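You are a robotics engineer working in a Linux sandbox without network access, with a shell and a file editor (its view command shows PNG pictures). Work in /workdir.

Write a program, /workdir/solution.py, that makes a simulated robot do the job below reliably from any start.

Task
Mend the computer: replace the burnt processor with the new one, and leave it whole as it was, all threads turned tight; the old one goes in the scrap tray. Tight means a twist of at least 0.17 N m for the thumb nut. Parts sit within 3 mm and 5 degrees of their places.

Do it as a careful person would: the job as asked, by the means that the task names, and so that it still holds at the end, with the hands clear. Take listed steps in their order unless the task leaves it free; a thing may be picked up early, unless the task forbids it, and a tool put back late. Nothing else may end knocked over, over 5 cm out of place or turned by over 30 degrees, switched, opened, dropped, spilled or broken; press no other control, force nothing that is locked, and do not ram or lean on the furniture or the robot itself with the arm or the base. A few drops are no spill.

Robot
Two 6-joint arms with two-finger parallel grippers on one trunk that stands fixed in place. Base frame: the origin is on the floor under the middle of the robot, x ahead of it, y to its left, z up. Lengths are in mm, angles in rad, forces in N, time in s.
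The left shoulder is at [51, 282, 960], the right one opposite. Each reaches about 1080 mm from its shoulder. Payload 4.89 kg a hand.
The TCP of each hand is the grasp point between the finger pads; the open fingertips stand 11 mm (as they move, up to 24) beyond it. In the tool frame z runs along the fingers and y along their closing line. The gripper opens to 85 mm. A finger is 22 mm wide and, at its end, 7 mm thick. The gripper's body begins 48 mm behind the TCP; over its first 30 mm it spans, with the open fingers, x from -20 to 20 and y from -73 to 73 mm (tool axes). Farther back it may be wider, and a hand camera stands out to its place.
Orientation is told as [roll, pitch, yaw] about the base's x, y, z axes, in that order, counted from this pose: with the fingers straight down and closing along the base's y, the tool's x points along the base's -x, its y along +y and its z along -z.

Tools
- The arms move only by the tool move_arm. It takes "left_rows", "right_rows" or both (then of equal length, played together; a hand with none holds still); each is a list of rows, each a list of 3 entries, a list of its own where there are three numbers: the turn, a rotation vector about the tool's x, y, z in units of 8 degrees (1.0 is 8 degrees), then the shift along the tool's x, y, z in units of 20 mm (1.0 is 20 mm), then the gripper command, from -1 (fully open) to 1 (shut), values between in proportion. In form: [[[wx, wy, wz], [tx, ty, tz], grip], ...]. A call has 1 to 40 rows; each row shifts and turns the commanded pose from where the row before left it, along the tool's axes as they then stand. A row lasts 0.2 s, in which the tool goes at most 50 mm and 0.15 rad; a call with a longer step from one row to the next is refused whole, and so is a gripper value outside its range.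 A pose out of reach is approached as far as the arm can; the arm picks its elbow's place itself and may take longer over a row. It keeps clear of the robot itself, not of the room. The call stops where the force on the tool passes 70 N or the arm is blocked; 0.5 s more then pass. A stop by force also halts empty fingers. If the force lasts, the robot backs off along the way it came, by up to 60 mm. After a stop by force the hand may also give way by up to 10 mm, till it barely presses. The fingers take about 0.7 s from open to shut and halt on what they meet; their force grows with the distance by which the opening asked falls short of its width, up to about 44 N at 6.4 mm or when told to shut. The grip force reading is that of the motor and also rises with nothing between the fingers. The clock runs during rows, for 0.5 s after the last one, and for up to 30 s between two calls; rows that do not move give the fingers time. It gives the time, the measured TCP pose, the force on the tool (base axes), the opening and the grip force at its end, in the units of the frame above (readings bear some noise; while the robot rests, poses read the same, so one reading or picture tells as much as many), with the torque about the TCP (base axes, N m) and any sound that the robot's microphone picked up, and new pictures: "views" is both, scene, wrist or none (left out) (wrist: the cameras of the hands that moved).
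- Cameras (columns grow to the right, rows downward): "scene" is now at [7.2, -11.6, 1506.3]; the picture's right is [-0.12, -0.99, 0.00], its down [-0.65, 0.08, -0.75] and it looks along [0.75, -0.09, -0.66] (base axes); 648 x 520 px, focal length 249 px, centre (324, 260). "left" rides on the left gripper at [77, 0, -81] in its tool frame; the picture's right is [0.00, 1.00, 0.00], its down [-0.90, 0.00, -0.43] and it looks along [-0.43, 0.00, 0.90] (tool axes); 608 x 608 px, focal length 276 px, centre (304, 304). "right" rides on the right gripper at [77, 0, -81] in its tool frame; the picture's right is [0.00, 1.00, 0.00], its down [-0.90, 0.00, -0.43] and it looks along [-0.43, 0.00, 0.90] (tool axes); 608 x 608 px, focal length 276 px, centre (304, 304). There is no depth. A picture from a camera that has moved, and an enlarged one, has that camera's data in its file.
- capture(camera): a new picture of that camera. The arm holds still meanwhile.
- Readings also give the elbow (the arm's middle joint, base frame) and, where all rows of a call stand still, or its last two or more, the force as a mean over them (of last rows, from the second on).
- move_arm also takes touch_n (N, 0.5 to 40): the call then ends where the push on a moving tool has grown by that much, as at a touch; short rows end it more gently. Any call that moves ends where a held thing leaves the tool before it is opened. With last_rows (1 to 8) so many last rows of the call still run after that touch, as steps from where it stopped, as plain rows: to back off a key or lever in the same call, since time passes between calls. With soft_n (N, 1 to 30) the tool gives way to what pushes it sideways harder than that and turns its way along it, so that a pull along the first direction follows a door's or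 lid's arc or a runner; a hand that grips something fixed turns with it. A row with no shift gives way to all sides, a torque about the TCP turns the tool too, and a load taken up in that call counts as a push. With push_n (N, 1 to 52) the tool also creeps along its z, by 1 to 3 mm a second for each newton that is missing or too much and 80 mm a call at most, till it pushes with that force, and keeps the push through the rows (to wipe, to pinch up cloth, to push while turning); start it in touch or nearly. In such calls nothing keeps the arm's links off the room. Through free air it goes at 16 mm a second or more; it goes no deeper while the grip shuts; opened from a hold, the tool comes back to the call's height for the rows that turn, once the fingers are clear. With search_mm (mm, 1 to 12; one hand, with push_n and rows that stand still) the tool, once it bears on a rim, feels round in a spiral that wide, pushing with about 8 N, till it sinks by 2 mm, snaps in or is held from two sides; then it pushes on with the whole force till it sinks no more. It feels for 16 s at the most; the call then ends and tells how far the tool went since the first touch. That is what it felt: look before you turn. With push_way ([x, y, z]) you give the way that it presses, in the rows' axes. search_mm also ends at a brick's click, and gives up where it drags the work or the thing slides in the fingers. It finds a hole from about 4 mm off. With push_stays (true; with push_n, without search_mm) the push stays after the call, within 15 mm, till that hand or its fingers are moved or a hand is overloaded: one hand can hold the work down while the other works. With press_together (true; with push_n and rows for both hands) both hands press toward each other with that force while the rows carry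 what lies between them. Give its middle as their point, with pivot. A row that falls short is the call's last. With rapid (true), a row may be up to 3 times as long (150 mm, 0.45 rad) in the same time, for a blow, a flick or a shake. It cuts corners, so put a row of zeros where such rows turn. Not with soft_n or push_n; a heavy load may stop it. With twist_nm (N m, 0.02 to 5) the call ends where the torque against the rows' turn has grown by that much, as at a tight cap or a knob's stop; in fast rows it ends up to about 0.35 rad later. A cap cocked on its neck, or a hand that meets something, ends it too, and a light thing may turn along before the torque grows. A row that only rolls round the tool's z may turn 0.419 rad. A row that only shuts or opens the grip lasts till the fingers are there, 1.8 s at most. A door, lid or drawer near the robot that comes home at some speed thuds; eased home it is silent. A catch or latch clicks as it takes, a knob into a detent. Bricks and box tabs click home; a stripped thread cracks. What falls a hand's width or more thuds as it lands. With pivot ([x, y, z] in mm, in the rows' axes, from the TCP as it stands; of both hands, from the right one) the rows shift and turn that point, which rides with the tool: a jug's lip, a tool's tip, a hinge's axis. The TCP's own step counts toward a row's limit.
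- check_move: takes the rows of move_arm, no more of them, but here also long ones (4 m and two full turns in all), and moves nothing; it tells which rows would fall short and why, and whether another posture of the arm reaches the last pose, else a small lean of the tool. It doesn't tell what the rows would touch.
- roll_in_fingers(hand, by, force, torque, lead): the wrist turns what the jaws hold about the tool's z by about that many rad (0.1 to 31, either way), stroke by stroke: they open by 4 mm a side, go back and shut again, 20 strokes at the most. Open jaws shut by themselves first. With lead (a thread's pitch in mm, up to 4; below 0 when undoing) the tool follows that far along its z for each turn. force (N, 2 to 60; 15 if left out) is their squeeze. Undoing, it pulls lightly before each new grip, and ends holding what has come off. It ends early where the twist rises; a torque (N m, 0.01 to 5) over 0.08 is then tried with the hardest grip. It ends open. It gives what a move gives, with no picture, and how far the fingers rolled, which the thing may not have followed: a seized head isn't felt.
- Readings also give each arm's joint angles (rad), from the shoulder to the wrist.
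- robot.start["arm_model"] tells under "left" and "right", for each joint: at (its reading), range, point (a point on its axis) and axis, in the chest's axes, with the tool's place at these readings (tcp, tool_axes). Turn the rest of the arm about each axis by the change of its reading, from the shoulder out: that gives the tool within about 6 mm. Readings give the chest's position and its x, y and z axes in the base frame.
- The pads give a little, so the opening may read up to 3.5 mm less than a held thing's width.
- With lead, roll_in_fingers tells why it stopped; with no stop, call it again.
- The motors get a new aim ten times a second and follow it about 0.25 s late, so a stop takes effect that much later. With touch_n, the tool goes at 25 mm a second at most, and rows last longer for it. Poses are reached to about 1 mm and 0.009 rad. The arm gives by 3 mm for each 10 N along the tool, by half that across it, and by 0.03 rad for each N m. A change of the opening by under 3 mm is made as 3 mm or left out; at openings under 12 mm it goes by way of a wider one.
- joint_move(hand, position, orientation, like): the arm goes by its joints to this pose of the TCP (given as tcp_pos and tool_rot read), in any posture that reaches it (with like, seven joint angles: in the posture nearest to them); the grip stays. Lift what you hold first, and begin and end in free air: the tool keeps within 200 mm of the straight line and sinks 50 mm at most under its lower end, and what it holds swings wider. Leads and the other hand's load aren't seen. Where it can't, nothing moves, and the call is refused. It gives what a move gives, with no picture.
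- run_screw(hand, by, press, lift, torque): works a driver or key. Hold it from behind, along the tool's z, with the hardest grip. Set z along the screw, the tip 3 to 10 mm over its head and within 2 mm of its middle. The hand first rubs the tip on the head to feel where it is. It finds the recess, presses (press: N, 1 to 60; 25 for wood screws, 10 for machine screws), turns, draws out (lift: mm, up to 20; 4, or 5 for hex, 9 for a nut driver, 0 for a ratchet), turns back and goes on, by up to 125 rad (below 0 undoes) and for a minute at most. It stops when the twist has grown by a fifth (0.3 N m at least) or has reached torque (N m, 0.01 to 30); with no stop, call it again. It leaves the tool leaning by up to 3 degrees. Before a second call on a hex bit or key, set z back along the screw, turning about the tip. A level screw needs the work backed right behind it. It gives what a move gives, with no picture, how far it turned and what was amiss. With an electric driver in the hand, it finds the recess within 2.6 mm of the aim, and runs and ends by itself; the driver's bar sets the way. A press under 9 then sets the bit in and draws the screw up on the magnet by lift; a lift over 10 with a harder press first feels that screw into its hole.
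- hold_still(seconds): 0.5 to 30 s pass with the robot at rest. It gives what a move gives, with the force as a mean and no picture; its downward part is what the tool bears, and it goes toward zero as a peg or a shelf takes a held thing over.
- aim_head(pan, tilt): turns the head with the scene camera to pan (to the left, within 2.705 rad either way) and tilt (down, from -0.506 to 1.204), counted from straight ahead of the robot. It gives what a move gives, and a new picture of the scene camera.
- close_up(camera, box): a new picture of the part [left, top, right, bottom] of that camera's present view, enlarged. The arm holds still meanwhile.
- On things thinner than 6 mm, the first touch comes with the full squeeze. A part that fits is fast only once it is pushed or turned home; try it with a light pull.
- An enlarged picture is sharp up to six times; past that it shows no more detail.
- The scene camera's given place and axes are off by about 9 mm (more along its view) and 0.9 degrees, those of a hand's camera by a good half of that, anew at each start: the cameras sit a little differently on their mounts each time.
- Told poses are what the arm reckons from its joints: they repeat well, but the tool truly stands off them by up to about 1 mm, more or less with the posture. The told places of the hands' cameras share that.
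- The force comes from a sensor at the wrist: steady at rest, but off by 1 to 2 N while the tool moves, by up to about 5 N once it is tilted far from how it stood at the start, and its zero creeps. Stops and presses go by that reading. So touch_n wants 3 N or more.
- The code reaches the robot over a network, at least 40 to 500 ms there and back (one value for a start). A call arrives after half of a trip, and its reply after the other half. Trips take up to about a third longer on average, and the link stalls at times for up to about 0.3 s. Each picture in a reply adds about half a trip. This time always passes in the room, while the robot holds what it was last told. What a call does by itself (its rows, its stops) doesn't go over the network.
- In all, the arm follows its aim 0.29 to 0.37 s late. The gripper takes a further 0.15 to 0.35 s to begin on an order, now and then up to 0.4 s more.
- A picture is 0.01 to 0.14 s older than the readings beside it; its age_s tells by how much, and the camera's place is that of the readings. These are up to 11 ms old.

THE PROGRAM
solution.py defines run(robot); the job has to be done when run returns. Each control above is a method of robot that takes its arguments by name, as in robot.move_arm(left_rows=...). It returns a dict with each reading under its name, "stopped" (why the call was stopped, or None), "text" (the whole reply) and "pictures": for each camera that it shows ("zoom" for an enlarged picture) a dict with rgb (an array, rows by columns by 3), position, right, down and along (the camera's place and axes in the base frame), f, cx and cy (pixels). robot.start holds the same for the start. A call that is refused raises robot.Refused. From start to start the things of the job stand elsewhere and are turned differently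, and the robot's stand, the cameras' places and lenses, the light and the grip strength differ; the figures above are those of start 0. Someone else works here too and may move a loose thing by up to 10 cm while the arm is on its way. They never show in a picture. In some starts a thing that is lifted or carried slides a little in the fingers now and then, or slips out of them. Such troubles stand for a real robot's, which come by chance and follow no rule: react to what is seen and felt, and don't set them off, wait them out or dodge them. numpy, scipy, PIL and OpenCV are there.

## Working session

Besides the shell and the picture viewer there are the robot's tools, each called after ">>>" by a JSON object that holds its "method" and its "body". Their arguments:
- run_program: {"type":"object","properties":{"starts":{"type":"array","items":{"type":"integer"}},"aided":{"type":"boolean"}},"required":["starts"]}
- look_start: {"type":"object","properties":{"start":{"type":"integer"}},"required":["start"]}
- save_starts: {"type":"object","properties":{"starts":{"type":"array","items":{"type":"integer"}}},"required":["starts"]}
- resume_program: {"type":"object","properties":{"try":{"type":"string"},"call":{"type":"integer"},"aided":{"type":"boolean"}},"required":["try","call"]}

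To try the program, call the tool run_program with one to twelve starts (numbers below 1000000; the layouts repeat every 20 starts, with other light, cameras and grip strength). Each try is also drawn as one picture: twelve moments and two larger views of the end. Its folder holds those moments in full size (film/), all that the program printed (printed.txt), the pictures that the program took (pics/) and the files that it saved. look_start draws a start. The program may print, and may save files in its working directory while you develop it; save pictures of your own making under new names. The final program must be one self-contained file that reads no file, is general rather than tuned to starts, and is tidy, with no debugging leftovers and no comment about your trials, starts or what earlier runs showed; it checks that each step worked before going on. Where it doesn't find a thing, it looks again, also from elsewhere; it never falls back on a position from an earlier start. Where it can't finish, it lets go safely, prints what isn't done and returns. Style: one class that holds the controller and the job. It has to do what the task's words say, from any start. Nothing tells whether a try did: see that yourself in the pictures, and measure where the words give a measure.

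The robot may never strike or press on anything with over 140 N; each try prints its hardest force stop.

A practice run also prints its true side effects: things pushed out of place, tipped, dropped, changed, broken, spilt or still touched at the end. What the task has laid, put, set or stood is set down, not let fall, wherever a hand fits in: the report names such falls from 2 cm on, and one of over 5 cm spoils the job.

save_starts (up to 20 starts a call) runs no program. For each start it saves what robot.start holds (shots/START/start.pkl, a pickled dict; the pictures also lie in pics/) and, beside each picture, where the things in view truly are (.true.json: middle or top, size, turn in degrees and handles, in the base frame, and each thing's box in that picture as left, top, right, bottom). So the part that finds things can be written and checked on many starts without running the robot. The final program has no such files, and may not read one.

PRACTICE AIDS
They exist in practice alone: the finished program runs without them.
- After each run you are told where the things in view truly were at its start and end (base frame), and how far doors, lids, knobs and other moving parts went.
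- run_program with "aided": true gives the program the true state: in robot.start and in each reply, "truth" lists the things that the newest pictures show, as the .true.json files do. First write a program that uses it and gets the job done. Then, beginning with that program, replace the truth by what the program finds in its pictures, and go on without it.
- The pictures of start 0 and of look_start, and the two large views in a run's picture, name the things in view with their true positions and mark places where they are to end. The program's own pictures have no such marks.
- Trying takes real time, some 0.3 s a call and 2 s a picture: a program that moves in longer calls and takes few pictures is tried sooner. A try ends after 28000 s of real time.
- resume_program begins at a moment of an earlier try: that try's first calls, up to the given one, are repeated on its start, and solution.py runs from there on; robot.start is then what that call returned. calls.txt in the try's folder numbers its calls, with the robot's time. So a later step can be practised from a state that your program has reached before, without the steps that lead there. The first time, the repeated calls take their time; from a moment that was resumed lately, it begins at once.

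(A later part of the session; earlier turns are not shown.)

```bash
cd /workdir; cat dev/main.py | sed -n '830,$p'
```

```text
    def is_on_stud(self, thing):
        return thing.kind is NUT and self.is_seated(thing, NUT.entry - 2)

    def grasps(self, thing):
        """Ways to hold the thing, as (cost, hand, the hand's pose in the thing's frame)."""
        kind, seated = thing.kind, self.is_seated(thing, 8)
        yaws = np.arange(4) * np.pi / 2
        if kind is NUT:
            yaws = np.arange(8) * np.pi / 4
        elif seated or kind.size[0] != kind.size[1]:
            yaws = yaws[1::2]
        for yaw, tilt in product(yaws, [0] if seated else np.arange(-3, 4) * 0.15):
            grasp = (flat((0, 0, kind.tip + 11 * abs(np.sin(tilt))), yaw) @ frame(turn=(0, tilt, 0))
                     @ flat((0, 0, self.fingertips(2 * kind.size[0]))))
            pose = thing.pose @ grasp
            for hand in SIDES:
                spare = self.spare(hand, pose)
                misses = sum(used == hand and np.allclose(tried, grasp) for used, tried in thing.missed)
                if spare > 0:
                    yield (150 * abs(tilt) + 50 * self.crowding(pose, thing) + self.effort(hand, pose)
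                           + self.strain(spare) + 10 * misses, hand, grasp)

    def best_goal(self, thing, hand, hold, goals):
        """Of (cost, pose) goals for a thing held so, the best that the hand reaches, or None."""
        options = []
        for cost, goal in goals:
            pose = goal @ inv(hold)
            spare = self.spare(hand, pose)
            if spare > 0:
                options.append((cost + 2 * abs(self.posture(hand, pose)[1]) + self.strain(spare), goal))
        options = [(cost + 50 * self.crowding(goal @ inv(hold), thing), goal)
                   for cost, goal in sorted(options, key=first)[:10]]
        return min(options, key=first, default=None)

    def plan(self, thing, goals, square=False):
        """The hand and grasp that serve best to bring the thing to one of the goals, or None.

        A square grasp is upright and closes across the line of the studs, as the computer needs it.
        """
        options = []
        for cost, hand, grasp in sorted(self.grasps(thing), key=first):
            across = thing.kind is NUT or abs((thing.home @ grasp)[0, 1]) > 0.9
            if len(options) < 12 and (not square or across and grasp[2, 2] > 0.999):
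                goal = self.best_goal(thing, hand, inv(grasp), goals)
                if goal is not None:
                    options.append((cost + goal[0], hand, grasp))
        return min(options, key=first)[1:] if options else None

    def free_places(self, thing):
        """Goals on the mat with room round them, near the computer and in reach of both arms."""
        kind, yaw = thing.kind, yaw_of(self.seat)
        margin = SimpleNamespace(size=kind.size + (14, 14 if kind in (NUT, CHIP) else 6, 0))
        poses = [flat((x, y, 0), yaw) for x in range(-130, 131, 15) for y in range(-245, 246, 15)]
        points = np.array([carried(pose, self.underside(margin)) for pose in poses])
        middles = points.mean(1)
        level, over = self.distances(points, thing)
        rooms = np.min([(level - 0.35 * np.maximum(-over, kind.size[2])).min((0, 2)),
                        (MAT - abs(points[..., :2])).min((1, 2)) + 12,
                        norm(points - self.stands[0][:3, 3], axis=2).min(1) - 60], axis=0)
        costs = (0.12 * norm(middles - self.seat[:3, 3], axis=1) + 0.004 * kind.size[2] * middles[:, 0]
                 - 5 * np.minimum(rooms, 6))
        turns = (0, np.pi) + (np.pi / 2, -np.pi / 2) * int(kind.size[0] == kind.size[1])
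        goals = []
        for side in (-1, 1):
            for k in [k for k in np.argsort(costs) if rooms[k] > -5 and middles[k, 1] * side > 0][:16:2]:
                shared = min(self.spare(hand, raised(poses[k], 30)) for hand in SIDES) > 10
                goals += [(costs[k] - 5 * shared + 20 * abs(turn), poses[k] @ flat(yaw=turn))
                          for turn in turns]
        return goals

    def tray_places(self):
        """Goals in the tray; the farther off it stands, the more the hand has to lean."""
        return [(100 * abs(lean) + 10 * abs(np.cos(yaw)),
                 self.tray.pose @ flat((0, 0, TRAY_FLOOR + 20 * abs(np.sin(lean))), yaw)
                 @ frame(turn=(lean, 0, 0)))
                for yaw in np.arange(4) * np.pi / 2 for lean in np.linspace(-0.6, 0.6, 13)]

    def seat_places(self, thing):
        yaws = np.arange(8) * np.pi / 4 if thing.kind is NUT else [0]
        return [(0, self.place_of(thing) @ flat(yaw=yaw)) for yaw in yaws]

    def grip(self, thing, hand, grasp, winding=None):
        """Close the fingers on the thing after a last look at it; gives whether they have it."""
        kind = thing.kind
        width = 2 * kind.size[0]

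        def grasping():
            pose = thing.pose @ grasp
            return pose if winding is None else self.wound(hand, pose, winding)

        self.use(hand)
        self.opening[hand] = width + SPREAD
        if (self.travel(raised(grasping(), kind.size[2] - kind.tip + 14))
                and self.confirm(thing, thing.pose, thing.views + [self.close_up(kind, thing.pose, 6)])):
            self.line_up(grasping())
            if self.lower(grasping()) < 2.5:
                self.fingers(0)
                if abs(self.gap() - width) < 2:
                    self.load, self.hold = thing, inv(self.where()) @ thing.pose
                    self.hold[1, 3] = 0
                    return True
                self.fingers(width + SPREAD)
        thing.missed.append((hand, grasp))
        return False

    def release(self):
        thing, self.load = self.load, None
        thing.pose = self.where() @ self.hold
        self.fingers(2 * thing.kind.size[0] + SPREAD)

    def pick(self, thing, hand, grasp):
        """Take the thing up, off its thread or out of its guides; gives whether it is held."""
        threaded = self.is_on_stud(thing)
        if not self.grip(thing, hand, grasp, -WRIST_RANGE if threaded else None):
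            return False
        stuck = threaded and not self.unscrew()
        if not stuck:
            guided = self.is_on_board(thing.pose)
            height = max(thing.kind.level + thing.kind.entry - thing.pose[2, 3], 0) * guided + 6
            stuck = self.line(raised(self.aimed(), height), 4, touch_n=18)
        if stuck and self.load:
            self.release()
        return self.load is not None

    def check_hold(self):
        """See how the load sits in the fingers now, as it may have slid or tipped in them."""
        kind, hand = self.load.kind, self.where()
        before = hand @ self.hold
        view = self.close_up(kind, before, 10)
        pad = flat((0, 0, 6 - self.fingertips(self.gap())))
        slid = [hand @ pad @ frame((0, 0, drop), (0, pitch, 0)) @ inv(pad) @ self.hold
                for drop in np.arange(-12, 3, 2.0) for pitch in np.arange(-0.6, 0.61, 0.06)]
        pose, support = self.fit([view], kind, before, UPRIGHT_AXES)
        for _, start in [(support, pose)] + self.match(view, kind, slid, 12, 0.6)[:3]:
            other, rival = self.fit([view], kind, start, ALL_AXES)
            if rival > support + 0.07:
                pose, support = other, rival
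        if support > 0.5:
            self.hold = inv(hand) @ pose

    def hover(self, goal, height):
        """Bring the load over a goal and see how it is held; gives whether it got there."""
        for _ in range(4):
            before = self.hold
            arrived = self.travel(raised(goal, height) @ inv(before))
            if self.load is None:
                break
            if arrived:
                self.check_hold()
                if abs(twist_of(inv(before) @ self.hold) * (1, 1, 1, 40, 40, 40)).max() < 2:
                    return True
        return False

    def touch_down(self, goal):
        """Lower the load till it bears; gives how far over the goal that is."""
        pose, force = goal @ inv(self.hold), 7.0 if self.load.kind is COOLER else 4.5
        self.line_up(pose)
        return self.lower(raised(pose, -4), force) - 4 if self.load else np.inf

    def put_aside(self):
        """Set the load down on a free place of the mat; gives False if it was lost on the way."""
        thing = self.load
        goals = self.free_places(thing)
        for slack in (4.5, 4.5, 12, 25):
            choice = self.best_goal(thing, self.hand, self.hold, goals)
            if choice is None:
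                break
            goal = choice[1]
            down = self.hover(goal, 17) and self.touch_down(goal) < slack - min(thing.kind.tip, 0)
            if self.load is None:
                return False
            if down:
                self.release()
                return True
            goals = [option for option in goals if norm((option[1] - goal)[:2, 3]) > 30]
            goals = goals or self.free_places(thing)
        raise RuntimeError('there is no free place for the %s' % thing.name)

    def insert(self):
        """Lower the load into its place in the computer; gives whether it got there."""
        thing = self.load
        kind = thing.kind
        depth = 7.5 if kind is NUT else 3.0 if kind is CHIP else 1.8
        narrow = kind in (NUT, CHIP)
        for count, shift in enumerate(((0, 0), (0, 0), (0, 0), (1, 0), (0, 1), (-1, 0), (0, -1))):
            if count == 2:
                self.follow_board()
            goal = self.place_of(thing)
            if kind is NUT:
                goal = self.wound(self.hand, goal @ inv(self.hold), WRIST_RANGE) @ self.hold
            if self.load is None or not self.hover(goal, kind.entry + 10):
                break
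            if norm(lean_of(self.hold)) > (0.08 if narrow else 0.3) or narrow and abs(self.hold[0, 3]) > 1.5:
                break
            left = self.touch_down(flat((*shift, 0)) @ goal)
            if self.load is None:
                break
            if -2.5 < left < depth:
                return True
            self.line(raised(self.aimed(), kind.entry + 10 - left), 4, touch_n=18)
        return False

    # ---------------------------------------------------------------- threads

    def comes_free(self):
        """Pull lightly at the nut in the fingers; gives whether it follows."""
        start = self.aimed()
        stop = self.line(raised(start, 5), 1.3, touch_n=6)
        if stop:
            self.line(start)
        return not stop

    def regrip(self, winding, rise):
        """Let go of the nut, wind the wrist back and take hold of it again."""
        nut, depth = self.load, self.hold[2, 3]
        self.release()
        self.line(raised(self.aimed(), rise))
        self.wind(winding)
        self.load, self.hold = nut, flat((0, 0, depth))
        self.fingers(0)

    def unscrew(self):
        """Turn the nut in the fingers off its stud, stroke by stroke; gives whether it came off."""
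        for _ in range(12):
            self.wind(WRIST_RANGE)
            if self.load and (self.where() @ self.hold)[2, 3] > NUT.level + 3.5 and self.comes_free():
                return True
            if self.load:
                self.regrip(-WRIST_RANGE, PITCH * WRIST_RANGE / np.pi)
            if self.load is None:
                break
        return False

    def run_down(self):
        """Turn the nut in the fingers down its stud till it bears, and let go of it."""
        engaged = False
        for _ in range(12):
            if not engaged:
                self.line(raised(self.aimed(), -1.2))
            if self.load is None or self.wind(-WRIST_RANGE, twist_nm=0.1):
                break
            if not engaged and self.comes_free():
                self.wind(WRIST_RANGE)
                self.lower(raised(self.aimed(), -8))
            elif self.load:
                self.regrip(WRIST_RANGE, -PITCH * WRIST_RANGE / np.pi * engaged)
                engaged = True
        if self.load:
            self.release()

    def twist_tight(self):
        """Turn the nut in the fingers on in small steps; gives the highest twist that it bore."""
        def torque():
            return self.state[self.hand + '_wrist_torque'][2]

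        self.release()
        self.state = self.robot.hold_still(seconds=0.5)
        zero, twist, highest = torque(), 0.0, 0.0
        self.fingers(0)
        for _ in range(45):
            self.roll(-0.06)
            twist, before = torque() - zero, twist
            highest = max(highest, (twist + before) / 2)
            if highest >= TWIST:
                break
        self.fingers(2 * NUT.size[0] + SPREAD)
        return highest

    # ---------------------------------------------------------------- the job

    def survey(self):
        for self.hand in SIDES:
            self.withdraw()
        self.base = dict.fromkeys(SIDES, inv(self.find_mat()))
        self.overviews = [view for pair in zip(self.calibrate('right'), self.calibrate('left'))
                          for view in pair]
        self.locate(self.board)
        self.seat = self.board.pose
        for part, y in zip(self.parts, (0, 0, 0, 0, 0, STUD, -STUD)):
            part.home = flat((0, y, part.kind.level))
            if part is not self.new:
                part.pose = self.seat @ part.home
        self.locate(self.new)
        self.stands.append(self.new.pose)
        self.locate(self.tray)

    def follow_board(self):
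        """Look whether the mainboard still lies where it did, and take the seat along if not."""
        before = self.board.pose
        self.locate(self.board)
        motion = self.board.pose @ inv(before)
        if norm((motion @ self.seat - self.seat)[:2, 3]) > 1.0 or abs(yaw_of(motion)) > 0.015:
            for part in self.parts:
                if self.is_seated(part, 60):
                    part.pose = motion @ part.pose
            self.seat = motion @ self.seat
        else:
            self.board.pose = before

    def check_on(self, part):
        """Locate a part; if it is not in its place in the computer as expected, the board too."""
        expected = self.is_seated(part, 60)
        self.locate(part)
        if expected and not self.is_seated(part):
            self.follow_board()
            self.locate(part)

    def shift_aside(self, part):
        plan = self.plan(part, self.free_places(part))
        if plan is None:
            raise RuntimeError('the %s is out of reach' % part.name)
        return self.pick(part, *plan) and self.put_aside()

    def take_off(self, part):
        for _ in range(TRIES):
            self.check_on(part)
            if not self.is_on_board(part.pose, part.kind.size[1]) or self.shift_aside(part):
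                return
        raise RuntimeError('the %s could not be taken off' % part.name)

    def scrap(self):
        chip = self.burnt
        for _ in range(TRIES):
            self.locate(self.tray)
            self.check_on(chip)
            place = carried(inv(self.tray.pose), chip.pose[:3, 3])
            if (abs(place[:2]) < TRAY.size[:2] - 15).all() and place[2] < TRAY_FLOOR + 6:
                return
            plan = self.plan(chip, self.tray_places())
            if plan is None:
                self.shift_aside(chip)
            elif self.pick(chip, *plan):
                self.into_tray()
        raise RuntimeError('the burnt processor could not be put in the tray')

    def into_tray(self):
        chip, tray = self.load, self.tray
        for attempt in range(3):
            if attempt and self.load:
                self.locate(tray)
            choice = self.load and self.best_goal(chip, self.hand, self.hold, self.tray_places())
            if (choice and self.hover(choice[1], TRAY.size[2] + 12)
                    and self.confirm(tray, tray.pose, tray.views + [self.close_up(TRAY, tray.pose, 6)])
                    and self.touch_down(choice[1]) < 10 and self.load):
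                self.release()
        if self.load:
            self.put_aside()

    def read_socket(self):
        """Take the exact seat from the empty socket, and the processor's turn from its yellow mark."""
        socket = item('socket', SOCKET)
        for _ in range(3):
            for view in socket.views if self.inspect(socket, self.seat) else ():
                marked = self.turned_to_mark(view, SOCKET, socket.pose)
                if marked is not None:
                    self.seat = socket.pose
                    self.new.home = raised(inv(self.seat) @ marked, CHIP.level)
                    return
            self.follow_board()
        raise RuntimeError('the socket and its yellow mark could not be made out')

    def fit_in(self, part):
        resumed = False
        for _ in range(TRIES + 1):
            self.check_on(part)
            if self.is_seated(part):
                return
            plan = self.plan(part, self.seat_places(part), square=True)
            if plan and self.is_on_stud(part) and not resumed:
                resumed = self.grip(part, *plan, WRIST_RANGE)
                if resumed:
                    self.run_down()
            elif plan is None or norm(lean_of(part.pose)) > 0.1:
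                self.shift_aside(part)
            elif self.pick(part, *plan):
                if not self.insert():
                    if self.load:
                        self.put_aside()
                elif part.kind is NUT:
                    self.run_down()
                else:
                    self.release()
        raise RuntimeError('the %s could not be put in its place' % part.name)

    def tighten(self, nut):
        bears = True
        for _ in range(TRIES):
            self.fit_in(nut)
            plan = self.plan(nut, self.seat_places(nut), square=True)
            if plan and self.grip(nut, *plan, 2.2 if bears else WRIST_RANGE):
                if not bears:
                    self.run_down()
                elif self.twist_tight() > 1.25 * TIGHT:
                    return
                bears = not bears
        raise RuntimeError('the %s could not be turned tight' % nut.name)

    def clear(self):
        """Set down what is still held, and take the hand away."""
        try:
            if self.load:
                self.put_aside()
        except (RuntimeError, self.robot.Refused):
            if self.load:
                self.lower(raised(self.aimed(), -(self.where() @ self.hold)[2, 3] - 12))
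            if self.load:
                self.release()
        self.withdraw()

    def run(self):
        steps = ([('find the computer, the new processor and the tray', self.survey, ())]
                 + [('take off the ' + part.name, self.take_off, (part,)) for part in self.stack[::-1]]
                 + [('scrap the burnt processor', self.scrap, ()),
                    ('read the mark of the socket', self.read_socket, ()),
                    ('fit the new processor', self.fit_in, (self.new,))]
                 + [('put back the ' + part.name, self.fit_in, (part,)) for part in self.stack]
                 + [('tighten the ' + nut.name, self.tighten, (nut,)) for nut in self.nuts]
                 + [('see that the burnt processor is still in the tray', self.scrap, ())])
        try:
            while steps:
                _, action, arguments = steps[0]
                action(*arguments)
                print('Done:', steps.pop(0)[0])
        except (RuntimeError, self.robot.Refused) as trouble:
            print('Stopped, as %s.' % trouble)
            print('Not done:', '; '.join(step[0] for step in steps))
        self.clear()


def run(robot):
    Job(robot).run()
```

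```bash
cd /workdir; cat dev/hook.py; ls runs/014_start9; grep -v '^ *\.[0-9]' runs/014_start9/log.txt | grep -n -i -E 'slip|Done|Look|force' | head -80
```

```text
# ---- development wrapper
import builtins, json as _json, time as _time, traceback as _tb
_log = open('log.txt', 'w'); _views = open('views.jsonl', 'w'); _S = SimpleNamespace(n=0, depth=0, truth=[], org=None, t=0, w0=_time.time())
def print(*a):
    builtins.print(' ' * _S.depth + '##', *a, file=_log, flush=True)
    if not str(a[0]).startswith('Done'): builtins.print(*a)
def _w(*a): builtins.print(' ' * _S.depth + ' '.join(map(str, a)), file=_log, flush=True)
def _f(x):
    if isinstance(x, np.ndarray) and x.shape == (4, 4):
        l = np.degrees(lean_of(x)); return '[%.1f %.1f %.1f y%.1f l%.1f,%.1f]' % (*x[:3, 3], np.degrees(yaw_of(x)), l[0], l[1])
    if isinstance(x, SimpleNamespace): return getattr(x, 'name', 'v%s' % getattr(x, 'n', ''))
    if isinstance(x, (float, np.floating)): return '%.2f' % x
    if isinstance(x, (tuple, list)): return '(' + ','.join(map(_f, x)) + ')' if len(x) < 5 else '(..%d)' % len(x)
    if isinstance(x, np.ndarray): return str(np.round(x, 1).tolist())
    if hasattr(x, '__next__'): return 'gen'
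    return str(x)
_TN = {'mainboard': 'mainboard', 'scrap tray': 'scrap tray', 'new processor': 'new proc', 'burnt processor': 'burnt', 'cooler': 'copper', 'fan': 'fan', 'clamp bar': 'bar', 'first nut': 'nut', 'second nut': 'nut'}
def _tr(thing, pose=None):
    pose = thing.pose if pose is None else pose
    c = [t for t in _S.truth if _TN.get(thing.name, '??') in t['name'] and 'centre' in t]
    if not c or _S.org is None or pose is None: return ''
    t = min(c, key=lambda t: norm(np.array(t['centre']) - _S.org - pose[:3, 3]))
    return 'TRUE[%.1f %.1f %.0f..%.0f y%.0f t%s]' % (*(np.array(t['centre']) - _S.org)[:2], *(np.array(t['foot_top_z']) - 749), t['yaw'] + 90, t['tilt'])
class _Proxy:
    def __init__(s, r):
        s._r = r; s.start = r.start; s.Refused = r.Refused
        for t in r.start.get('truth', []):
            if 'work board' in t['name']: _S.org = np.array([t['centre'][0] + 0.4, t['centre'][1], 749])
    def __getattr__(s, name):
        def call(**k):
            _S.n += 1
            r = getattr(s._r, name)(**k)
            if r.get('pictures'): _S.truth = r.get('truth') or []
            _S.t = r.get('t', _S.t)
            if name == 'move_arm':
                h = 'left' if 'left_rows' in k else 'right'
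                _w('.%d t%.0f %s n%d %s p%s r%s F%s Tz%s o%s %s' % (_S.n, _S.t, h[0], len(k[h + '_rows']), {a: b for a, b in k.items() if 'rows' not in a} or '', r[h + '_tcp_pos'], r[h + '_tool_rot'], r[h + '_ft_force'], r[h + '_wrist_torque'][2], r[h + '_opening'], (r['stopped'] or '')[11:90]))
                for x in r['text'].split('\n'):
                    if not x.startswith(('left_', 'right_', 't:', 'chest', 'head pan', 'stopped', 'stops so', 'truth')) and 'joints allow' not in x: _w('!! ' + x[:200])
            return r
        return call
def _wrap(name):
    f = getattr(Job, name)
    def g(self, *a, **k):
        quiet = name in ('refine', 'has_colours', 'plan', 'turned_to_mark', 'fix_on_grid', 'capture', 'close_up', 'check_hold', 'confirm', 'find_mat', 'lower')
        if not quiet: _w('>', name, *map(_f, a))
        _S.depth += 1
        try: r = f(self, *a, **k)
        finally: _S.depth -= 1
        extra = ''
        if name in ('capture', 'close_up'):
            r.n = _S.n
            _views.write(_json.dumps(dict(n=_S.n, what=name, hand=self.hand, kind=a[0].name if a else None, guess=a[1].tolist() if a else None, pose=r.pose.tolist(), f=r.f, centre=r.centre.tolist(), where=self.where().tolist(), load=self.load and self.load.name, truth=_S.truth, org=None if _S.org is None else _S.org.tolist(), caller=_tb.extract_stack()[-2].name)) + '\n'); _views.flush()
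        if name in ('inspect', 'confirm'): extra = _f(a[0].pose) + _tr(a[0])
        if name == 'check_hold' and self.load: extra = 'hold ' + _f(self.hold) + ' at ' + _f(self.where() @ self.hold) + _tr(self.load, self.where() @ self.hold)
        if name == 'grip' and r: extra = 'hold ' + _f(self.hold)
        if name == 'calibrate': extra = 'base ' + _f(self.base[a[0]]) + ' mount ' + _f(self.mount[a[0]][:3, 3])
        if name == 'fix_on_grid': extra = _f(twist_of(inv(self.where() @ self.mount[self.hand]) @ a[0].pose) * (1, 1, 1, 200, 200, 200))
        if name == 'refine': extra = _f([v for v in a[0]])
        if name == 'lower': extra = 'at ' + _f(self.where()) + ' goal ' + _f(a[0])
        if name == 'read_socket': extra = _f(self.seat)
        if name == 'has_colours' and (r or a[1].f < 330): return r
        if name == 'calibrate': _w('<', name, len(r), extra); return r
        _w('<', name, _f(r), extra)
        return r
    setattr(Job, name, g)
for _n in 'find_mat calibrate fix_on_grid capture close_up refine has_colours turned_to_mark inspect confirm search locate plan grip pick check_hold hover touch_down lower put_aside insert unscrew run_down twist_tight read_socket follow_board into_tray'.split():
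    if hasattr(Job, _n): _wrap(_n)
def run(robot):
    try: Job(_Proxy(robot)).run()
    except Exception:
        _w(_tb.format_exc()); builtins.print(_tb.format_exc()[-600:])
    _w('END t', _S.t, 'wall', _time.time() - _S.w0)
calls.txt
film
film.png
log.txt
pics
printed.txt
solution.py
views.jsonl
88:## Done: find the computer, the new processor and the tray
112:  ## The second nut has slipped out of the fingers.
161: ## Looking for the second nut.
186:  ## The second nut has slipped out of the fingers.
219:## Done: take off the second nut
244: ## Looking for the first nut.
306:## Done: take off the first nut
335:## Done: take off the clamp bar
364:## Done: take off the fan
393:## Done: take off the cooler
425:  ## The burnt processor has slipped out of the fingers.
452:## Done: scrap the burnt processor
464:## Done: read the mark of the socket
507:## Done: fit the new processor
547: ## Looking for the cooler.
596:## Done: put back the cooler
635:## Done: put back the fan
674:## Done: put back the clamp bar
715:## Done: put back the first nut
731: ## Looking for the second nut.
777:  ## The second nut has slipped out of the fingers.
803:  ## The second nut has slipped out of the fingers.
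829:  ## The second nut has slipped out of the fingers.
853:  ## The second nut has slipped out of the fingers.
872:  ## Looking for the mainboard.
908:  ## The second nut has slipped out of the fingers.
925: ## Looking for the second nut.
998:  ## The second nut has slipped out of the fingers.
1022:  ## The second nut has slipped out of the fingers.
1041:  ## Looking for the mainboard.
1078:  ## The second nut has slipped out of the fingers.
1106:  ## The second nut has slipped out of the fingers.
1110:## Not done: put back the second nut; tighten the first nut; tighten the second nut; see that the burnt processor is still in the tray
```

View /workdir/runs/014_start9/film.png

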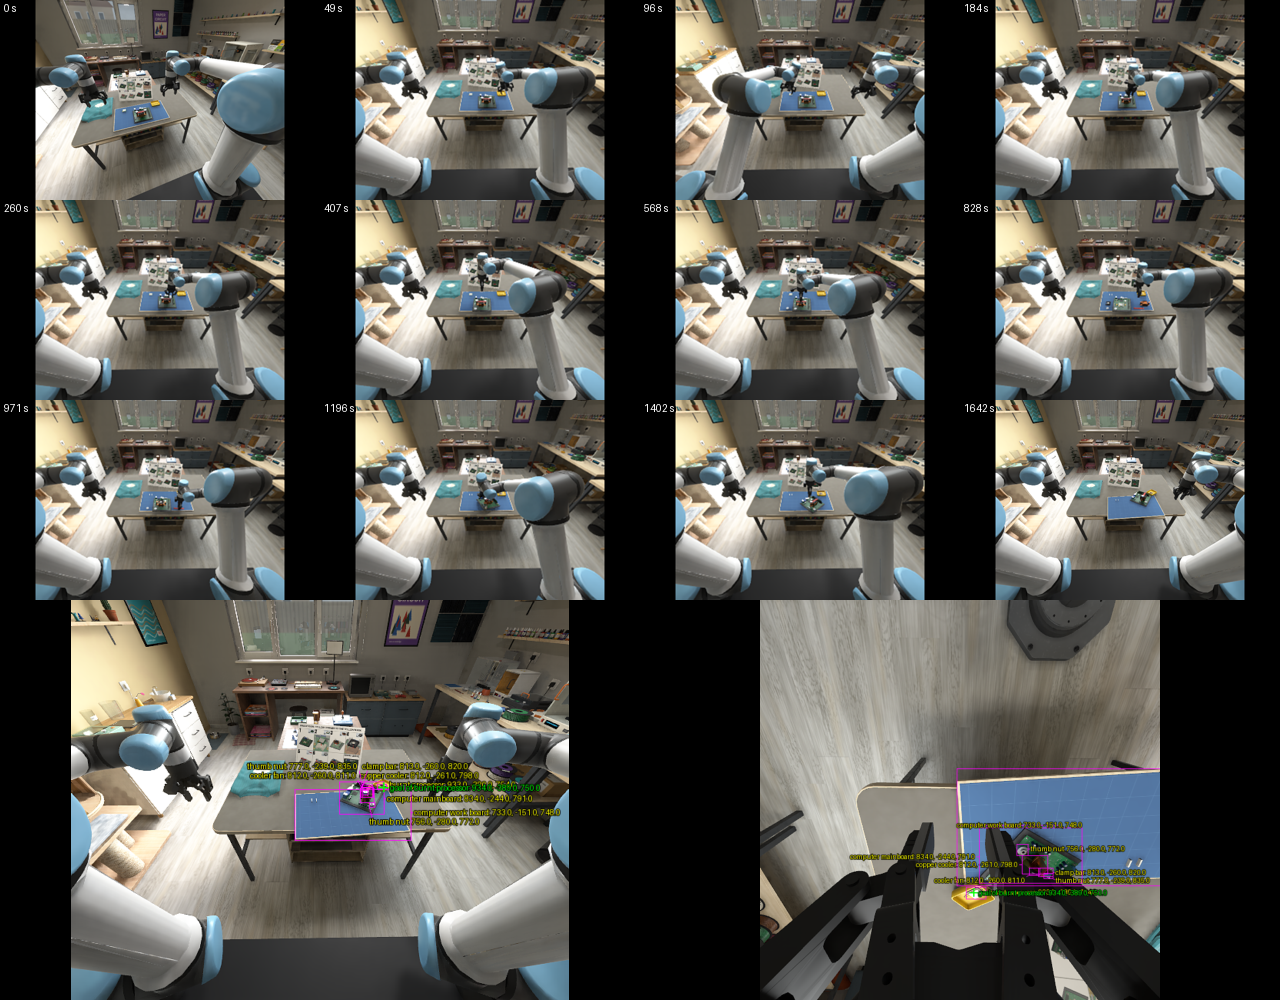

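```bash
cd /workdir; cut -c1-230 runs/014_start9/log.txt | awk '/Done: find the computer/{f=1} /Done: take off the second nut/{f=0} f' | head -230
```

```text
## Done: find the computer, the new processor and the tray
> locate second nut
 > inspect second nut [-59.9 -41.8 74.7 y-0.0 l0.0,0.0]
  .67 t169 r n8  p[782.1, -112.7, 937.0] r[-0.002, 0.002, -0.003] F[0.2, -0.5, -0.2] Tz-0.02 o85.2 
  < close_up v68 
  < refine ([-59.7 -42.3 74.7 y-0.0 l0.0,0.0],0.95) (v68)
  .69 t173 r n12  p[755.5, -85.4, 936.8] r[0.0, 0.004, 1.571] F[0.3, -0.3, -0.1] Tz-0.03 o85.2 
  < close_up v70 
  < refine ([-59.7 -41.5 74.7 y-0.0 l0.0,0.0],0.99) (v70)
   < refine ([-59.7 -41.6 74.7 y-0.0 l0.0,0.0],0.95) (v68,v70)
  < confirm True [-59.7 -41.6 74.7 y-0.0 l0.0,0.0]
 < inspect True [-59.7 -41.6 74.7 y-0.0 l0.0,0.0]
< locate None 
< plan (right,[0.0 0.0 29.0 y90.0 l0.0,0.0]) 
> pick second nut right [0.0 0.0 29.0 y90.0 l0.0,0.0]
 > grip second nut right [0.0 0.0 29.0 y90.0 l0.0,0.0] -2.80
  .71 t182 r n30  p[755.9, -111.8, 877.5] r[-0.003, -0.002, -2.561] F[0.0, 0.0, 0.0] Tz-0.01 o35.6 
  < close_up v72 
   < refine ([-59.8 -41.7 74.7 y-0.0 l0.0,0.0],0.94) (v68,v70,v72)
  < confirm True [-59.8 -41.7 74.7 y-0.0 l0.0,0.0]
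  .73 t184 r n2 {'touch_n': 6} p[754.8, -111.9, 874.0] r[-0.003, -0.002, -2.559] F[0.1, -0.5, -0.4] Tz-0.01 o35.6 
   .74 t187 r n9 {'touch_n': 4.0} p[754.8, -112.1, 852.6] r[-0.003, -0.002, -2.559] F[-0.3, 0.0, 0.1] Tz-0.02 o35.6 
  < lower 0.06 at [-60.2 -41.8 103.7 y-146.6 l0.1,0.2] goal [-59.8 -41.7 103.7 y-146.6 l0.0,0.0]
  .75 t189 r n1  p[754.8, -112.3, 852.6] r[0.005, -0.007, -2.559] F[-0.3, -1.1, 0.3] Tz-0.02 o24.8 
 < grip True hold [-0.6 0.0 -29.0 y146.6 l-0.3,0.4]
 > unscrew
  .76 t193 r n14  p[754.5, -112.0, 853.6] r[-0.002, 0.002, 3.039] F[0.0, -1.1, 2.4] Tz-0.05 o24.8 
  .77 t195 r n1  p[754.5, -111.9, 852.5] r[-0.002, 0.002, 3.041] F[-0.1, 0.0, -0.1] Tz-0.02 o35.6 
  .78 t196 r n1  p[754.5, -112.1, 853.5] r[-0.002, 0.002, 3.041] F[-0.2, 0.1, -0.4] Tz-0.02 o35.6 
  .79 t200 r n14  p[755.3, -112.4, 853.4] r[0.003, -0.004, -2.564] F[-0.4, -0.1, -0.3] Tz-0.01 o35.6 
  .80 t202 r n1  p[755.0, -112.0, 853.5] r[0.004, -0.003, -2.559] F[-0.4, -0.1, -0.3] Tz0.0 o24.8 
  .81 t206 r n14  p[754.9, -111.7, 854.4] r[0.002, -0.002, 3.042] F[-0.2, -0.3, 2.4] Tz-0.04 o24.8 
  .82 t208 r n1  p[754.9, -112.2, 853.3] r[0.002, -0.002, 3.037] F[-0.1, -0.6, -0.1] Tz-0.01 o35.6 
  .83 t209 r n1  p[754.8, -112.0, 854.4] r[0.002, -0.002, 3.037] F[-0.1, -0.3, -0.4] Tz-0.01 o35.6 
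  .84 t213 r n14  p[755.0, -112.2, 854.5] r[0.004, 0.0, -2.565] F[-0.2, -0.3, -0.8] Tz0.0 o35.6 
  .85 t215 r n1  p[754.9, -112.0, 854.6] r[0.003, 0.0, -2.562] F[-0.5, 0.4, -0.5] Tz-0.01 o24.8 
  .86 t219 r n14  p[754.8, -112.0, 855.5] r[0.0, -0.002, 3.04] F[0.0, -0.5, 2.7] Tz-0.05 o24.8 
  .87 t220 r n1  p[755.0, -112.0, 854.3] r[0.0, -0.002, 3.04] F[-0.5, -0.3, -0.3] Tz-0.03 o35.6 
  .88 t222 r n1  p[755.0, -111.8, 855.7] r[0.0, -0.002, 3.04] F[-0.3, -0.3, -0.3] Tz-0.03 o35.6 
  .89 t225 r n14  p[755.0, -112.3, 855.0] r[0.002, -0.005, -2.566] F[0.2, -0.2, -0.2] Tz-0.02 o35.6 
  .90 t227 r n1  p[754.9, -112.0, 855.0] r[0.002, -0.005, -2.562] F[0.0, 0.4, -0.1] Tz-0.03 o24.8 
  .91 t231 r n14  p[754.8, -112.1, 855.6] r[0.0, 0.0, 3.041] F[-0.7, -0.5, 2.2] Tz-0.05 o24.8 
  .92 t233 r n1  p[754.9, -112.0, 855.0] r[0.0, 0.002, 3.041] F[0.1, -0.2, -0.2] Tz-0.01 o35.6 
  .93 t234 r n1  p[755.0, -111.9, 855.8] r[0.0, 0.0, 3.041] F[0.0, 0.0, -0.4] Tz-0.02 o35.6 
  .94 t238 r n14  p[754.9, -112.1, 855.8] r[0.002, -0.004, -2.565] F[-0.2, -0.1, -0.2] Tz-0.01 o35.6 
  .95 t240 r n1  p[754.9, -112.1, 856.0] r[0.002, -0.003, -2.562] F[0.1, 0.1, 0.1] Tz0.0 o24.4 
  .96 t244 r n14  p[754.5, -112.2, 856.9] r[-0.002, 0.0, 3.039] F[-0.3, -0.3, 2.2] Tz-0.04 o24.4 
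  .97 t246 r n4 {'touch_n': 6} p[754.5, -112.2, 856.9] r[-0.005, 0.002, 3.035] F[-0.9, -0.6, -1.1] Tz-0.01 o24.4 row 4 (right hand): the force on the tool changed by as much as was asked; the 
  .98 t247 r n1  p[754.5, -112.2, 856.9] r[-0.005, 0.002, 3.035] F[-0.9, -0.6, 2.2] Tz0.0 o24.4 
  .99 t249 r n1  p[754.3, -111.9, 855.8] r[0.005, 0.001, 3.035] F[0.1, -0.2, 0.0] Tz-0.03 o35.2 
  .100 t250 r n1  p[754.6, -112.0, 856.9] r[0.003, 0.001, 3.035] F[-0.2, -0.3, 0.3] Tz-0.02 o35.2 
  .101 t254 r n14  p[755.1, -112.1, 857.1] r[0.004, -0.002, -2.565] F[0.1, 0.2, -0.1] Tz-0.02 o35.2 
  .102 t256 r n1  p[755.1, -112.1, 857.3] r[0.002, 0.0, -2.564] F[-0.4, 0.5, 0.1] Tz0.0 o24.1 
  .103 t260 r n14  p[755.1, -111.9, 858.4] r[-0.002, 0.002, 3.04] F[-0.2, -0.1, 2.2] Tz-0.05 o24.1 
  .104 t262 r n4 {'touch_n': 6} p[755.1, -111.9, 858.4] r[-0.002, 0.002, 3.035] F[-0.1, -0.2, -2.1] Tz-0.01 o24.1 row 4 (right hand): the force on the tool changed by as much as was asked; the 
  .105 t264 r n1  p[755.1, -111.9, 858.4] r[-0.002, 0.002, 3.035] F[-0.2, -0.3, 1.9] Tz-0.01 o24.1 
  .106 t265 r n1  p[755.1, -111.9, 857.3] r[0.0, 0.002, 3.035] F[0.5, -0.3, -0.3] Tz-0.01 o36.0 
  .107 t267 r n1  p[754.8, -112.1, 858.3] r[0.0, 0.002, 3.035] F[0.2, -0.2, -0.7] Tz-0.02 o36.0 
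  .108 t270 r n14  p[755.1, -112.3, 857.8] r[0.002, -0.005, -2.564] F[-0.4, 0.2, -0.1] Tz-0.01 o36.0 
  .109 t272 r n1  p[754.9, -112.2, 857.8] r[0.002, -0.005, -2.56] F[-0.7, 0.8, 0.2] Tz-0.04 o24.1 
  .110 t276 r n14  p[755.4, -111.9, 858.5] r[0.0, -0.002, 3.04] F[0.4, -0.5, -0.1] Tz-0.02 o24.1 
  .111 t278 r n4 {'touch_n': 6} p[755.3, -111.9, 862.4] r[0.0, -0.002, 3.039] F[0.0, -0.2, -0.8] Tz-0.02 o24.1 
 < unscrew True 
 .112 t280 r n3 {'touch_n': 18} p[755.3, -112.1, 873.7] r[0.0, -0.002, 3.039] F[-0.2, -0.1, -0.7] Tz-0.03 o24.1 
< pick True 
> put_aside
 > hover [-130.0 130.0 0.0 y-0.0 l0.0,0.0] 17
  .113 t281 r n1  p[755.3, -112.1, 874.6] r[0.0, -0.002, 3.039] F[0.1, 0.1, -0.6] Tz-0.05 o24.1 
  .114 t285 r n22  p[712.7, -7.8, 877.2] r[-0.002, 0.005, 1.19] F[0.1, -0.2, 0.0] Tz-0.01 o0.0 row 14 (right hand): the held thing left the tool; the commanded pose is now th
  .115 t286 r n1  p[712.6, -7.7, 877.4] r[0.0, 0.006, 1.193] F[0.2, -0.2, 0.0] Tz0.0 o0.0 
  ## The second nut has slipped out of the fingers.
  .116 t288 r n1  p[712.6, -7.7, 877.3] r[0.0, 0.006, 1.193] F[0.1, -0.2, 0.0] Tz-0.01 o36.0 
 < hover False 
< put_aside False 
> locate second nut
 > inspect second nut [-102.5 62.4 99.6 y68.4 l-0.3,0.1]
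  .117 t289 r n2  p[712.5, -7.5, 897.6] r[-0.002, 0.006, 1.193] F[0.2, 0.0, -0.5] Tz-0.04 o36.0 
  .118 t291 r n4  p[712.1, 19.3, 961.8] r[-0.004, 0.005, 1.564] F[-0.4, 0.1, -0.1] Tz-0.01 o36.0 
  < close_up v119 
  < refine ([-112.3 54.8 7.9 y68.4 l0.0,0.0],0.98) (v119)
  .120 t298 r n23  p[703.2, -41.9, 897.0] r[-0.002, 0.0, -1.566] F[0.2, 0.0, 0.3] Tz-0.02 o36.0 
  < close_up v121 
  < refine ([-111.9 50.6 9.6 y68.4 l-11.7,-1.2],0.75) (v121)
  < refine ([-111.9 50.6 9.6 y68.4 l-11.7,-1.2],0.75) (v121)
  < refine ([-111.9 50.6 9.6 y68.4 l-11.7,-1.2],0.75) (v121)
  < refine ([-111.9 50.6 9.6 y68.4 l-11.7,-1.2],0.75) (v121)
  < refine ([-111.9 50.6 9.6 y68.4 l-11.7,-1.2],0.75) (v121)
   < refine ([-112.2 50.8 2.9 y68.4 l0.0,0.0],0.34) (v119,v121)
  < confirm False [-102.5 62.4 99.6 y68.4 l-0.3,0.1]
  .122 t301 r n1  p[703.2, -41.9, 899.1] r[-0.002, 0.0, -1.564] F[-0.1, -0.2, -0.5] Tz-0.04 o36.0 
  .123 t304 r n12  p[712.4, -27.9, 898.1] r[0.106, -0.173, -0.005] F[-0.3, -0.3, -0.4] Tz-0.03 o36.0 
  < close_up v124 
  < refine ([-111.8 53.2 11.6 y68.4 l0.0,0.0],0.77) (v124)
  < refine ([-100.1 55.7 -11.8 y68.4 l0.0,0.0],0.46) (v124)
  < refine ([-100.1 55.7 -11.8 y68.4 l0.0,0.0],0.46) (v124)
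  < refine ([-100.1 55.7 -11.8 y68.4 l0.0,0.0],0.45) (v124)
  < refine ([-111.8 53.2 11.6 y68.4 l0.0,0.0],0.77) (v124)
   < refine ([-112.2 53.0 12.7 y68.4 l0.0,0.0],0.51) (v121,v124)
  < confirm True [-112.2 53.0 12.7 y68.4 l0.0,0.0]
 < inspect True [-112.2 53.0 12.7 y68.4 l0.0,0.0]
< locate None 
< plan (right,[0.0 0.0 29.0 y-90.0 l0.0,0.0]) 
> pick second nut right [0.0 0.0 29.0 y-90.0 l0.0,0.0]
 > grip second nut right [0.0 0.0 29.0 y-90.0 l0.0,0.0] None
  .125 t308 r n4  p[703.2, -17.3, 852.8] r[-0.002, -0.004, -0.372] F[0.2, -0.5, 0.0] Tz-0.02 o36.0 
  .126 t311 r n8 {'touch_n': 6} p[702.9, -17.1, 814.4] r[-0.002, -0.002, -0.37] F[0.0, -0.4, 0.2] Tz-0.02 o36.0 
  < close_up v127 
   < refine ([-112.0 53.8 11.1 y68.4 l0.0,0.0],0.72) (v121,v124,v127)
  < confirm True [-112.0 53.8 11.1 y68.4 l0.0,0.0]
  .128 t314 r n2 {'touch_n': 6} p[703.6, -16.4, 811.1] r[-0.002, -0.002, -0.379] F[0.3, -0.2, -0.1] Tz-0.01 o36.0 
   .129 t316 r n9 {'touch_n': 4.0} p[703.5, -15.8, 800.0] r[0.0, -0.004, -0.379] F[-0.4, -0.2, 0.5] Tz-0.02 o36.0 row 7 (right hand): the force on the tool changed by as much as was asked; the 
   .130 t318 r n5 {'touch_n': 4.0} p[703.4, -16.1, 800.0] r[0.0, -0.004, -0.379] F[-0.6, -0.3, 1.3] Tz-0.02 o36.0 row 2 (right hand): the force on the tool changed by as much as was asked; the 
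  < lower 11.08 at [-111.6 54.2 51.2 y-21.7 l-0.1,-0.2] goal [-112.0 53.8 40.1 y-21.6 l0.0,0.0]
 < grip False 
< pick False 
> locate second nut
 > inspect second nut [-112.0 53.8 11.1 y68.4 l0.0,0.0]
  .131 t319 r n3  p[703.5, -16.2, 852.3] r[0.0, -0.004, -0.379] F[-0.1, 0.2, -0.5] Tz-0.03 o36.0 
  .132 t321 r n3  p[729.4, -16.2, 873.2] r[-0.002, -0.003, 0.0] F[-0.4, -0.1, -0.3] Tz-0.02 o36.0 
  < close_up v133 
  < refine ([-108.4 54.1 0.0 y68.4 l0.0,0.0],0.55) (v133)
  < refine ([-108.4 54.1 0.0 y68.4 l0.0,0.0],0.55) (v133)
  < refine ([-108.4 54.1 0.0 y68.4 l0.0,0.0],0.55) (v133)
  < refine ([-108.4 54.1 0.0 y68.4 l0.0,0.0],0.55) (v133)
  < refine ([-108.4 54.1 0.0 y68.4 l0.0,0.0],0.55) (v133)
  .134 t326 r n12  p[703.8, 10.4, 873.3] r[-0.002, -0.003, 1.566] F[0.3, 0.0, -0.6] Tz-0.02 o36.0 
  < close_up v135 
  < refine ([-112.0 57.2 3.7 y68.4 l0.0,0.0],0.56) (v135)
  < refine ([-112.0 57.2 3.7 y68.4 l0.0,0.0],0.56) (v135)
  < refine ([-112.0 57.2 3.7 y68.4 l0.0,0.0],0.56) (v135)
  < refine ([-112.0 57.2 3.7 y68.4 l0.0,0.0],0.56) (v135)
  < refine ([-112.0 57.2 3.7 y68.4 l0.0,0.0],0.56) (v135)
 < inspect False [-112.0 53.8 11.1 y68.4 l0.0,0.0]
 ## Looking for the second nut.
 > search second nut gen 1.19
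  .136 t329 r n4  p[702.3, -20.9, 957.1] r[-0.002, -0.003, 1.563] F[-0.5, 0.0, -1.0] Tz-0.01 o36.0 
  < capture v137 
  .138 t332 r n3  p[664.8, -74.7, 958.4] r[-0.002, -0.006, 1.573] F[-0.2, -0.1, -0.1] Tz0.0 o36.0 
  < capture v139 
  > inspect second nut [-58.2 45.1 71.4 y68.4 l0.0,0.0]
   .140 t335 r n5  p[756.2, 2.1, 933.2] r[0.0, 0.007, 1.572] F[-0.4, -0.5, 0.1] Tz-0.01 o36.0 
   < close_up v141 
   < refine ([-60.1 42.5 74.7 y68.4 l0.0,0.0],0.84) (v141)
   .142 t341 r n23  p[755.9, -53.7, 938.2] r[-0.002, -0.004, -1.571] F[0.0, -0.2, -0.4] Tz-0.01 o36.0 
   < close_up v143 
   < refine ([-59.9 42.5 74.7 y68.4 l0.0,0.0],0.96) (v143)
    < refine ([-60.0 42.5 74.7 y68.4 l0.0,0.0],0.84) (v141,v143)
   < confirm True [-60.0 42.5 74.7 y68.4 l0.0,0.0]
  < inspect True [-60.0 42.5 74.7 y68.4 l0.0,0.0]
 < search True 
< locate None 
< plan (right,[0.0 0.0 29.0 y-45.0 l0.0,0.0]) 
> pick second nut right [0.0 0.0 29.0 y-45.0 l0.0,0.0]
 > grip second nut right [0.0 0.0 29.0 y-45.0 l0.0,0.0] None
  .144 t348 r n15  p[754.8, -27.4, 875.5] r[-0.002, 0.0, 0.412] F[-0.1, -0.5, 0.3] Tz-0.01 o36.0 
  < close_up v145 
   < refine ([-59.9 42.5 74.7 y68.4 l0.0,0.0],0.84) (v141,v143,v145)
  < confirm True [-59.9 42.5 74.7 y68.4 l0.0,0.0]
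  .146 t350 r n2 {'touch_n': 6} p[754.8, -27.7, 872.7] r[-0.002, 0.0, 0.41] F[-0.3, -0.3, 0.2] Tz-0.01 o36.0 
   .147 t353 r n9 {'touch_n': 4.0} p[755.1, -27.6, 852.1] r[-0.002, 0.0, 0.41] F[-0.1, -0.1, 0.0] Tz0.0 o36.0 
  < lower -0.40 at [-59.9 42.7 103.3 y23.5 l-0.1,-0.0] goal [-59.9 42.5 103.7 y23.4 l0.0,0.0]
  .148 t355 r n1  p[755.3, -27.9, 852.3] r[-0.002, 0.0, 0.408] F[0.7, -2.5, 0.7] Tz-0.03 o24.4 
 < grip True hold [-0.1 0.0 -28.8 y45.0 l0.1,-0.0]
 .149 t357 r n5 {'touch_n': 18} p[755.5, -28.2, 865.0] r[0.007, 0.002, 0.408] F[0.8, -2.4, -15.9] Tz-0.09 o24.4 
< pick True 
> put_aside
 > hover [-130.0 130.0 0.0 y-0.0 l0.0,0.0] 17
  .150 t358 r n1  p[755.5, -27.2, 882.2] r[0.005, 0.0, 0.408] F[0.7, -0.6, -15.1] Tz-0.03 o24.8 
  .151 t361 r n9  p[684.8, 59.5, 826.0] r[-0.007, -0.007, -0.78] F[0.2, -0.9, -0.1] Tz-0.01 o0.0 row 9 (right hand): the held thing left the tool; the commanded pose is now the
  .152 t362 r n1  p[684.8, 59.8, 825.9] r[-0.007, -0.005, -0.778] F[0.0, -0.4, -0.2] Tz-0.01 o0.0 
  ## The second nut has slipped out of the fingers.
  .153 t364 r n1  p[684.8, 59.8, 825.9] r[-0.007, -0.005, -0.778] F[-0.2, -0.4, 0.0] Tz-0.01 o36.0 
 < hover False 
< put_aside False 
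> locate second nut
 > inspect second nut [-130.4 129.9 48.4 y0.5 l-0.4,0.0]
  .154 t366 r n2  p[685.1, 59.8, 847.3] r[-0.007, -0.005, -0.778] F[-0.1, 0.3, -1.1] Tz-0.03 o36.0 
  .155 t368 r n6  p[684.4, 32.7, 911.5] r[0.004, -0.006, -1.576] F[-0.2, -0.2, -0.4] Tz-0.01 o36.0 
  < close_up v156 
  < refine ([-148.3 107.9 11.2 y0.5 l0.0,0.0],0.72) (v156)
  < refine ([-149.9 101.5 -4.1 y0.5 l0.0,0.0],0.45) (v156)
  < refine ([-149.9 101.5 -4.1 y0.5 l0.0,0.0],0.45) (v156)
  < refine ([-150.4 100.1 12.8 y0.3 l-33.2,8.5],0.57) (v156)
  < refine ([-150.2 100.1 13.1 y0.5 l-33.4,8.1],0.56) (v156)
  .157 t373 r n12  p[692.6, 37.7, 873.7] r[-0.004, -0.002, -0.002] F[-0.3, -0.3, -0.2] Tz-0.01 o36.0 
  < close_up v158 
  < refine ([-144.5 108.1 0.0 y0.5 l0.0,0.0],0.58) (v158)
  < refine ([-144.5 108.1 0.0 y0.5 l0.0,0.0],0.58) (v158)
  < refine ([-144.5 108.1 0.0 y0.5 l0.0,0.0],0.58) (v158)
  < refine ([-144.5 108.1 0.0 y0.5 l0.0,0.0],0.58) (v158)
  < refine ([-144.5 108.1 0.0 y0.5 l0.0,0.0],0.58) (v158)
  .159 t378 r n12  p[666.4, 64.6, 873.8] r[-0.005, -0.002, 1.567] F[-0.2, -0.1, -0.7] Tz-0.01 o36.0 
  < close_up v160 
  < refine ([-148.8 111.7 4.7 y0.5 l0.0,0.0],0.56) (v160)
  < refine ([-148.8 111.7 4.7 y0.5 l0.0,0.0],0.56) (v160)
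  < refine ([-148.8 111.7 4.7 y0.5 l0.0,0.0],0.56) (v160)
  < refine ([-148.8 111.7 4.7 y0.5 l0.0,0.0],0.56) (v160)
  < refine ([-148.8 111.7 4.6 y0.5 l0.0,0.0],0.56) (v160)
  .161 t381 r n3  p[634.2, 40.2, 872.5] r[-0.328, -0.234, 1.604] F[-0.8, -0.6, -0.3] Tz-0.01 o36.0 
  < close_up v162 
  < refine ([-149.5 107.9 11.7 y0.5 l0.0,0.0],0.77) (v162)
  < refine ([-139.7 124.1 -13.7 y0.5 l-5.0,5.8],0.48) (v162)
  < refine ([-139.7 124.2 -13.9 y0.5 l-4.9,5.8],0.50) (v162)
  < refine ([-144.8 121.5 -1.7 y0.2 l7.7,11.2],0.58) (v162)
  < refine ([-154.5 99.5 29.6 y0.5 l0.0,0.0],0.43) (v162)
   < refine ([-149.2 108.1 11.2 y0.5 l0.0,0.0],0.74) (v156,v162)
  < confirm True [-149.2 108.1 11.2 y0.5 l0.0,0.0]
 < inspect True [-149.2 108.1 11.2 y0.5 l0.0,0.0]
< locate None 
```

```bash
cd /workdir; cat dev/show.py; python3 dev/show.py 014_start9 119 121 124 127 133 135 137 139 141 156 158 162
```

```text
exec(open('/workdir/dev/rl.py').read())
run=sys.argv[1]; ns=[int(a) for a in sys.argv[2:]]
fs=[rec(run,n)['file'] for n in ns]
sheet([np.array(Image.open(f).convert('RGB')) for f in fs],4 if len(ns)>3 else 3,400 if len(ns)>3 else 560,ns)
```

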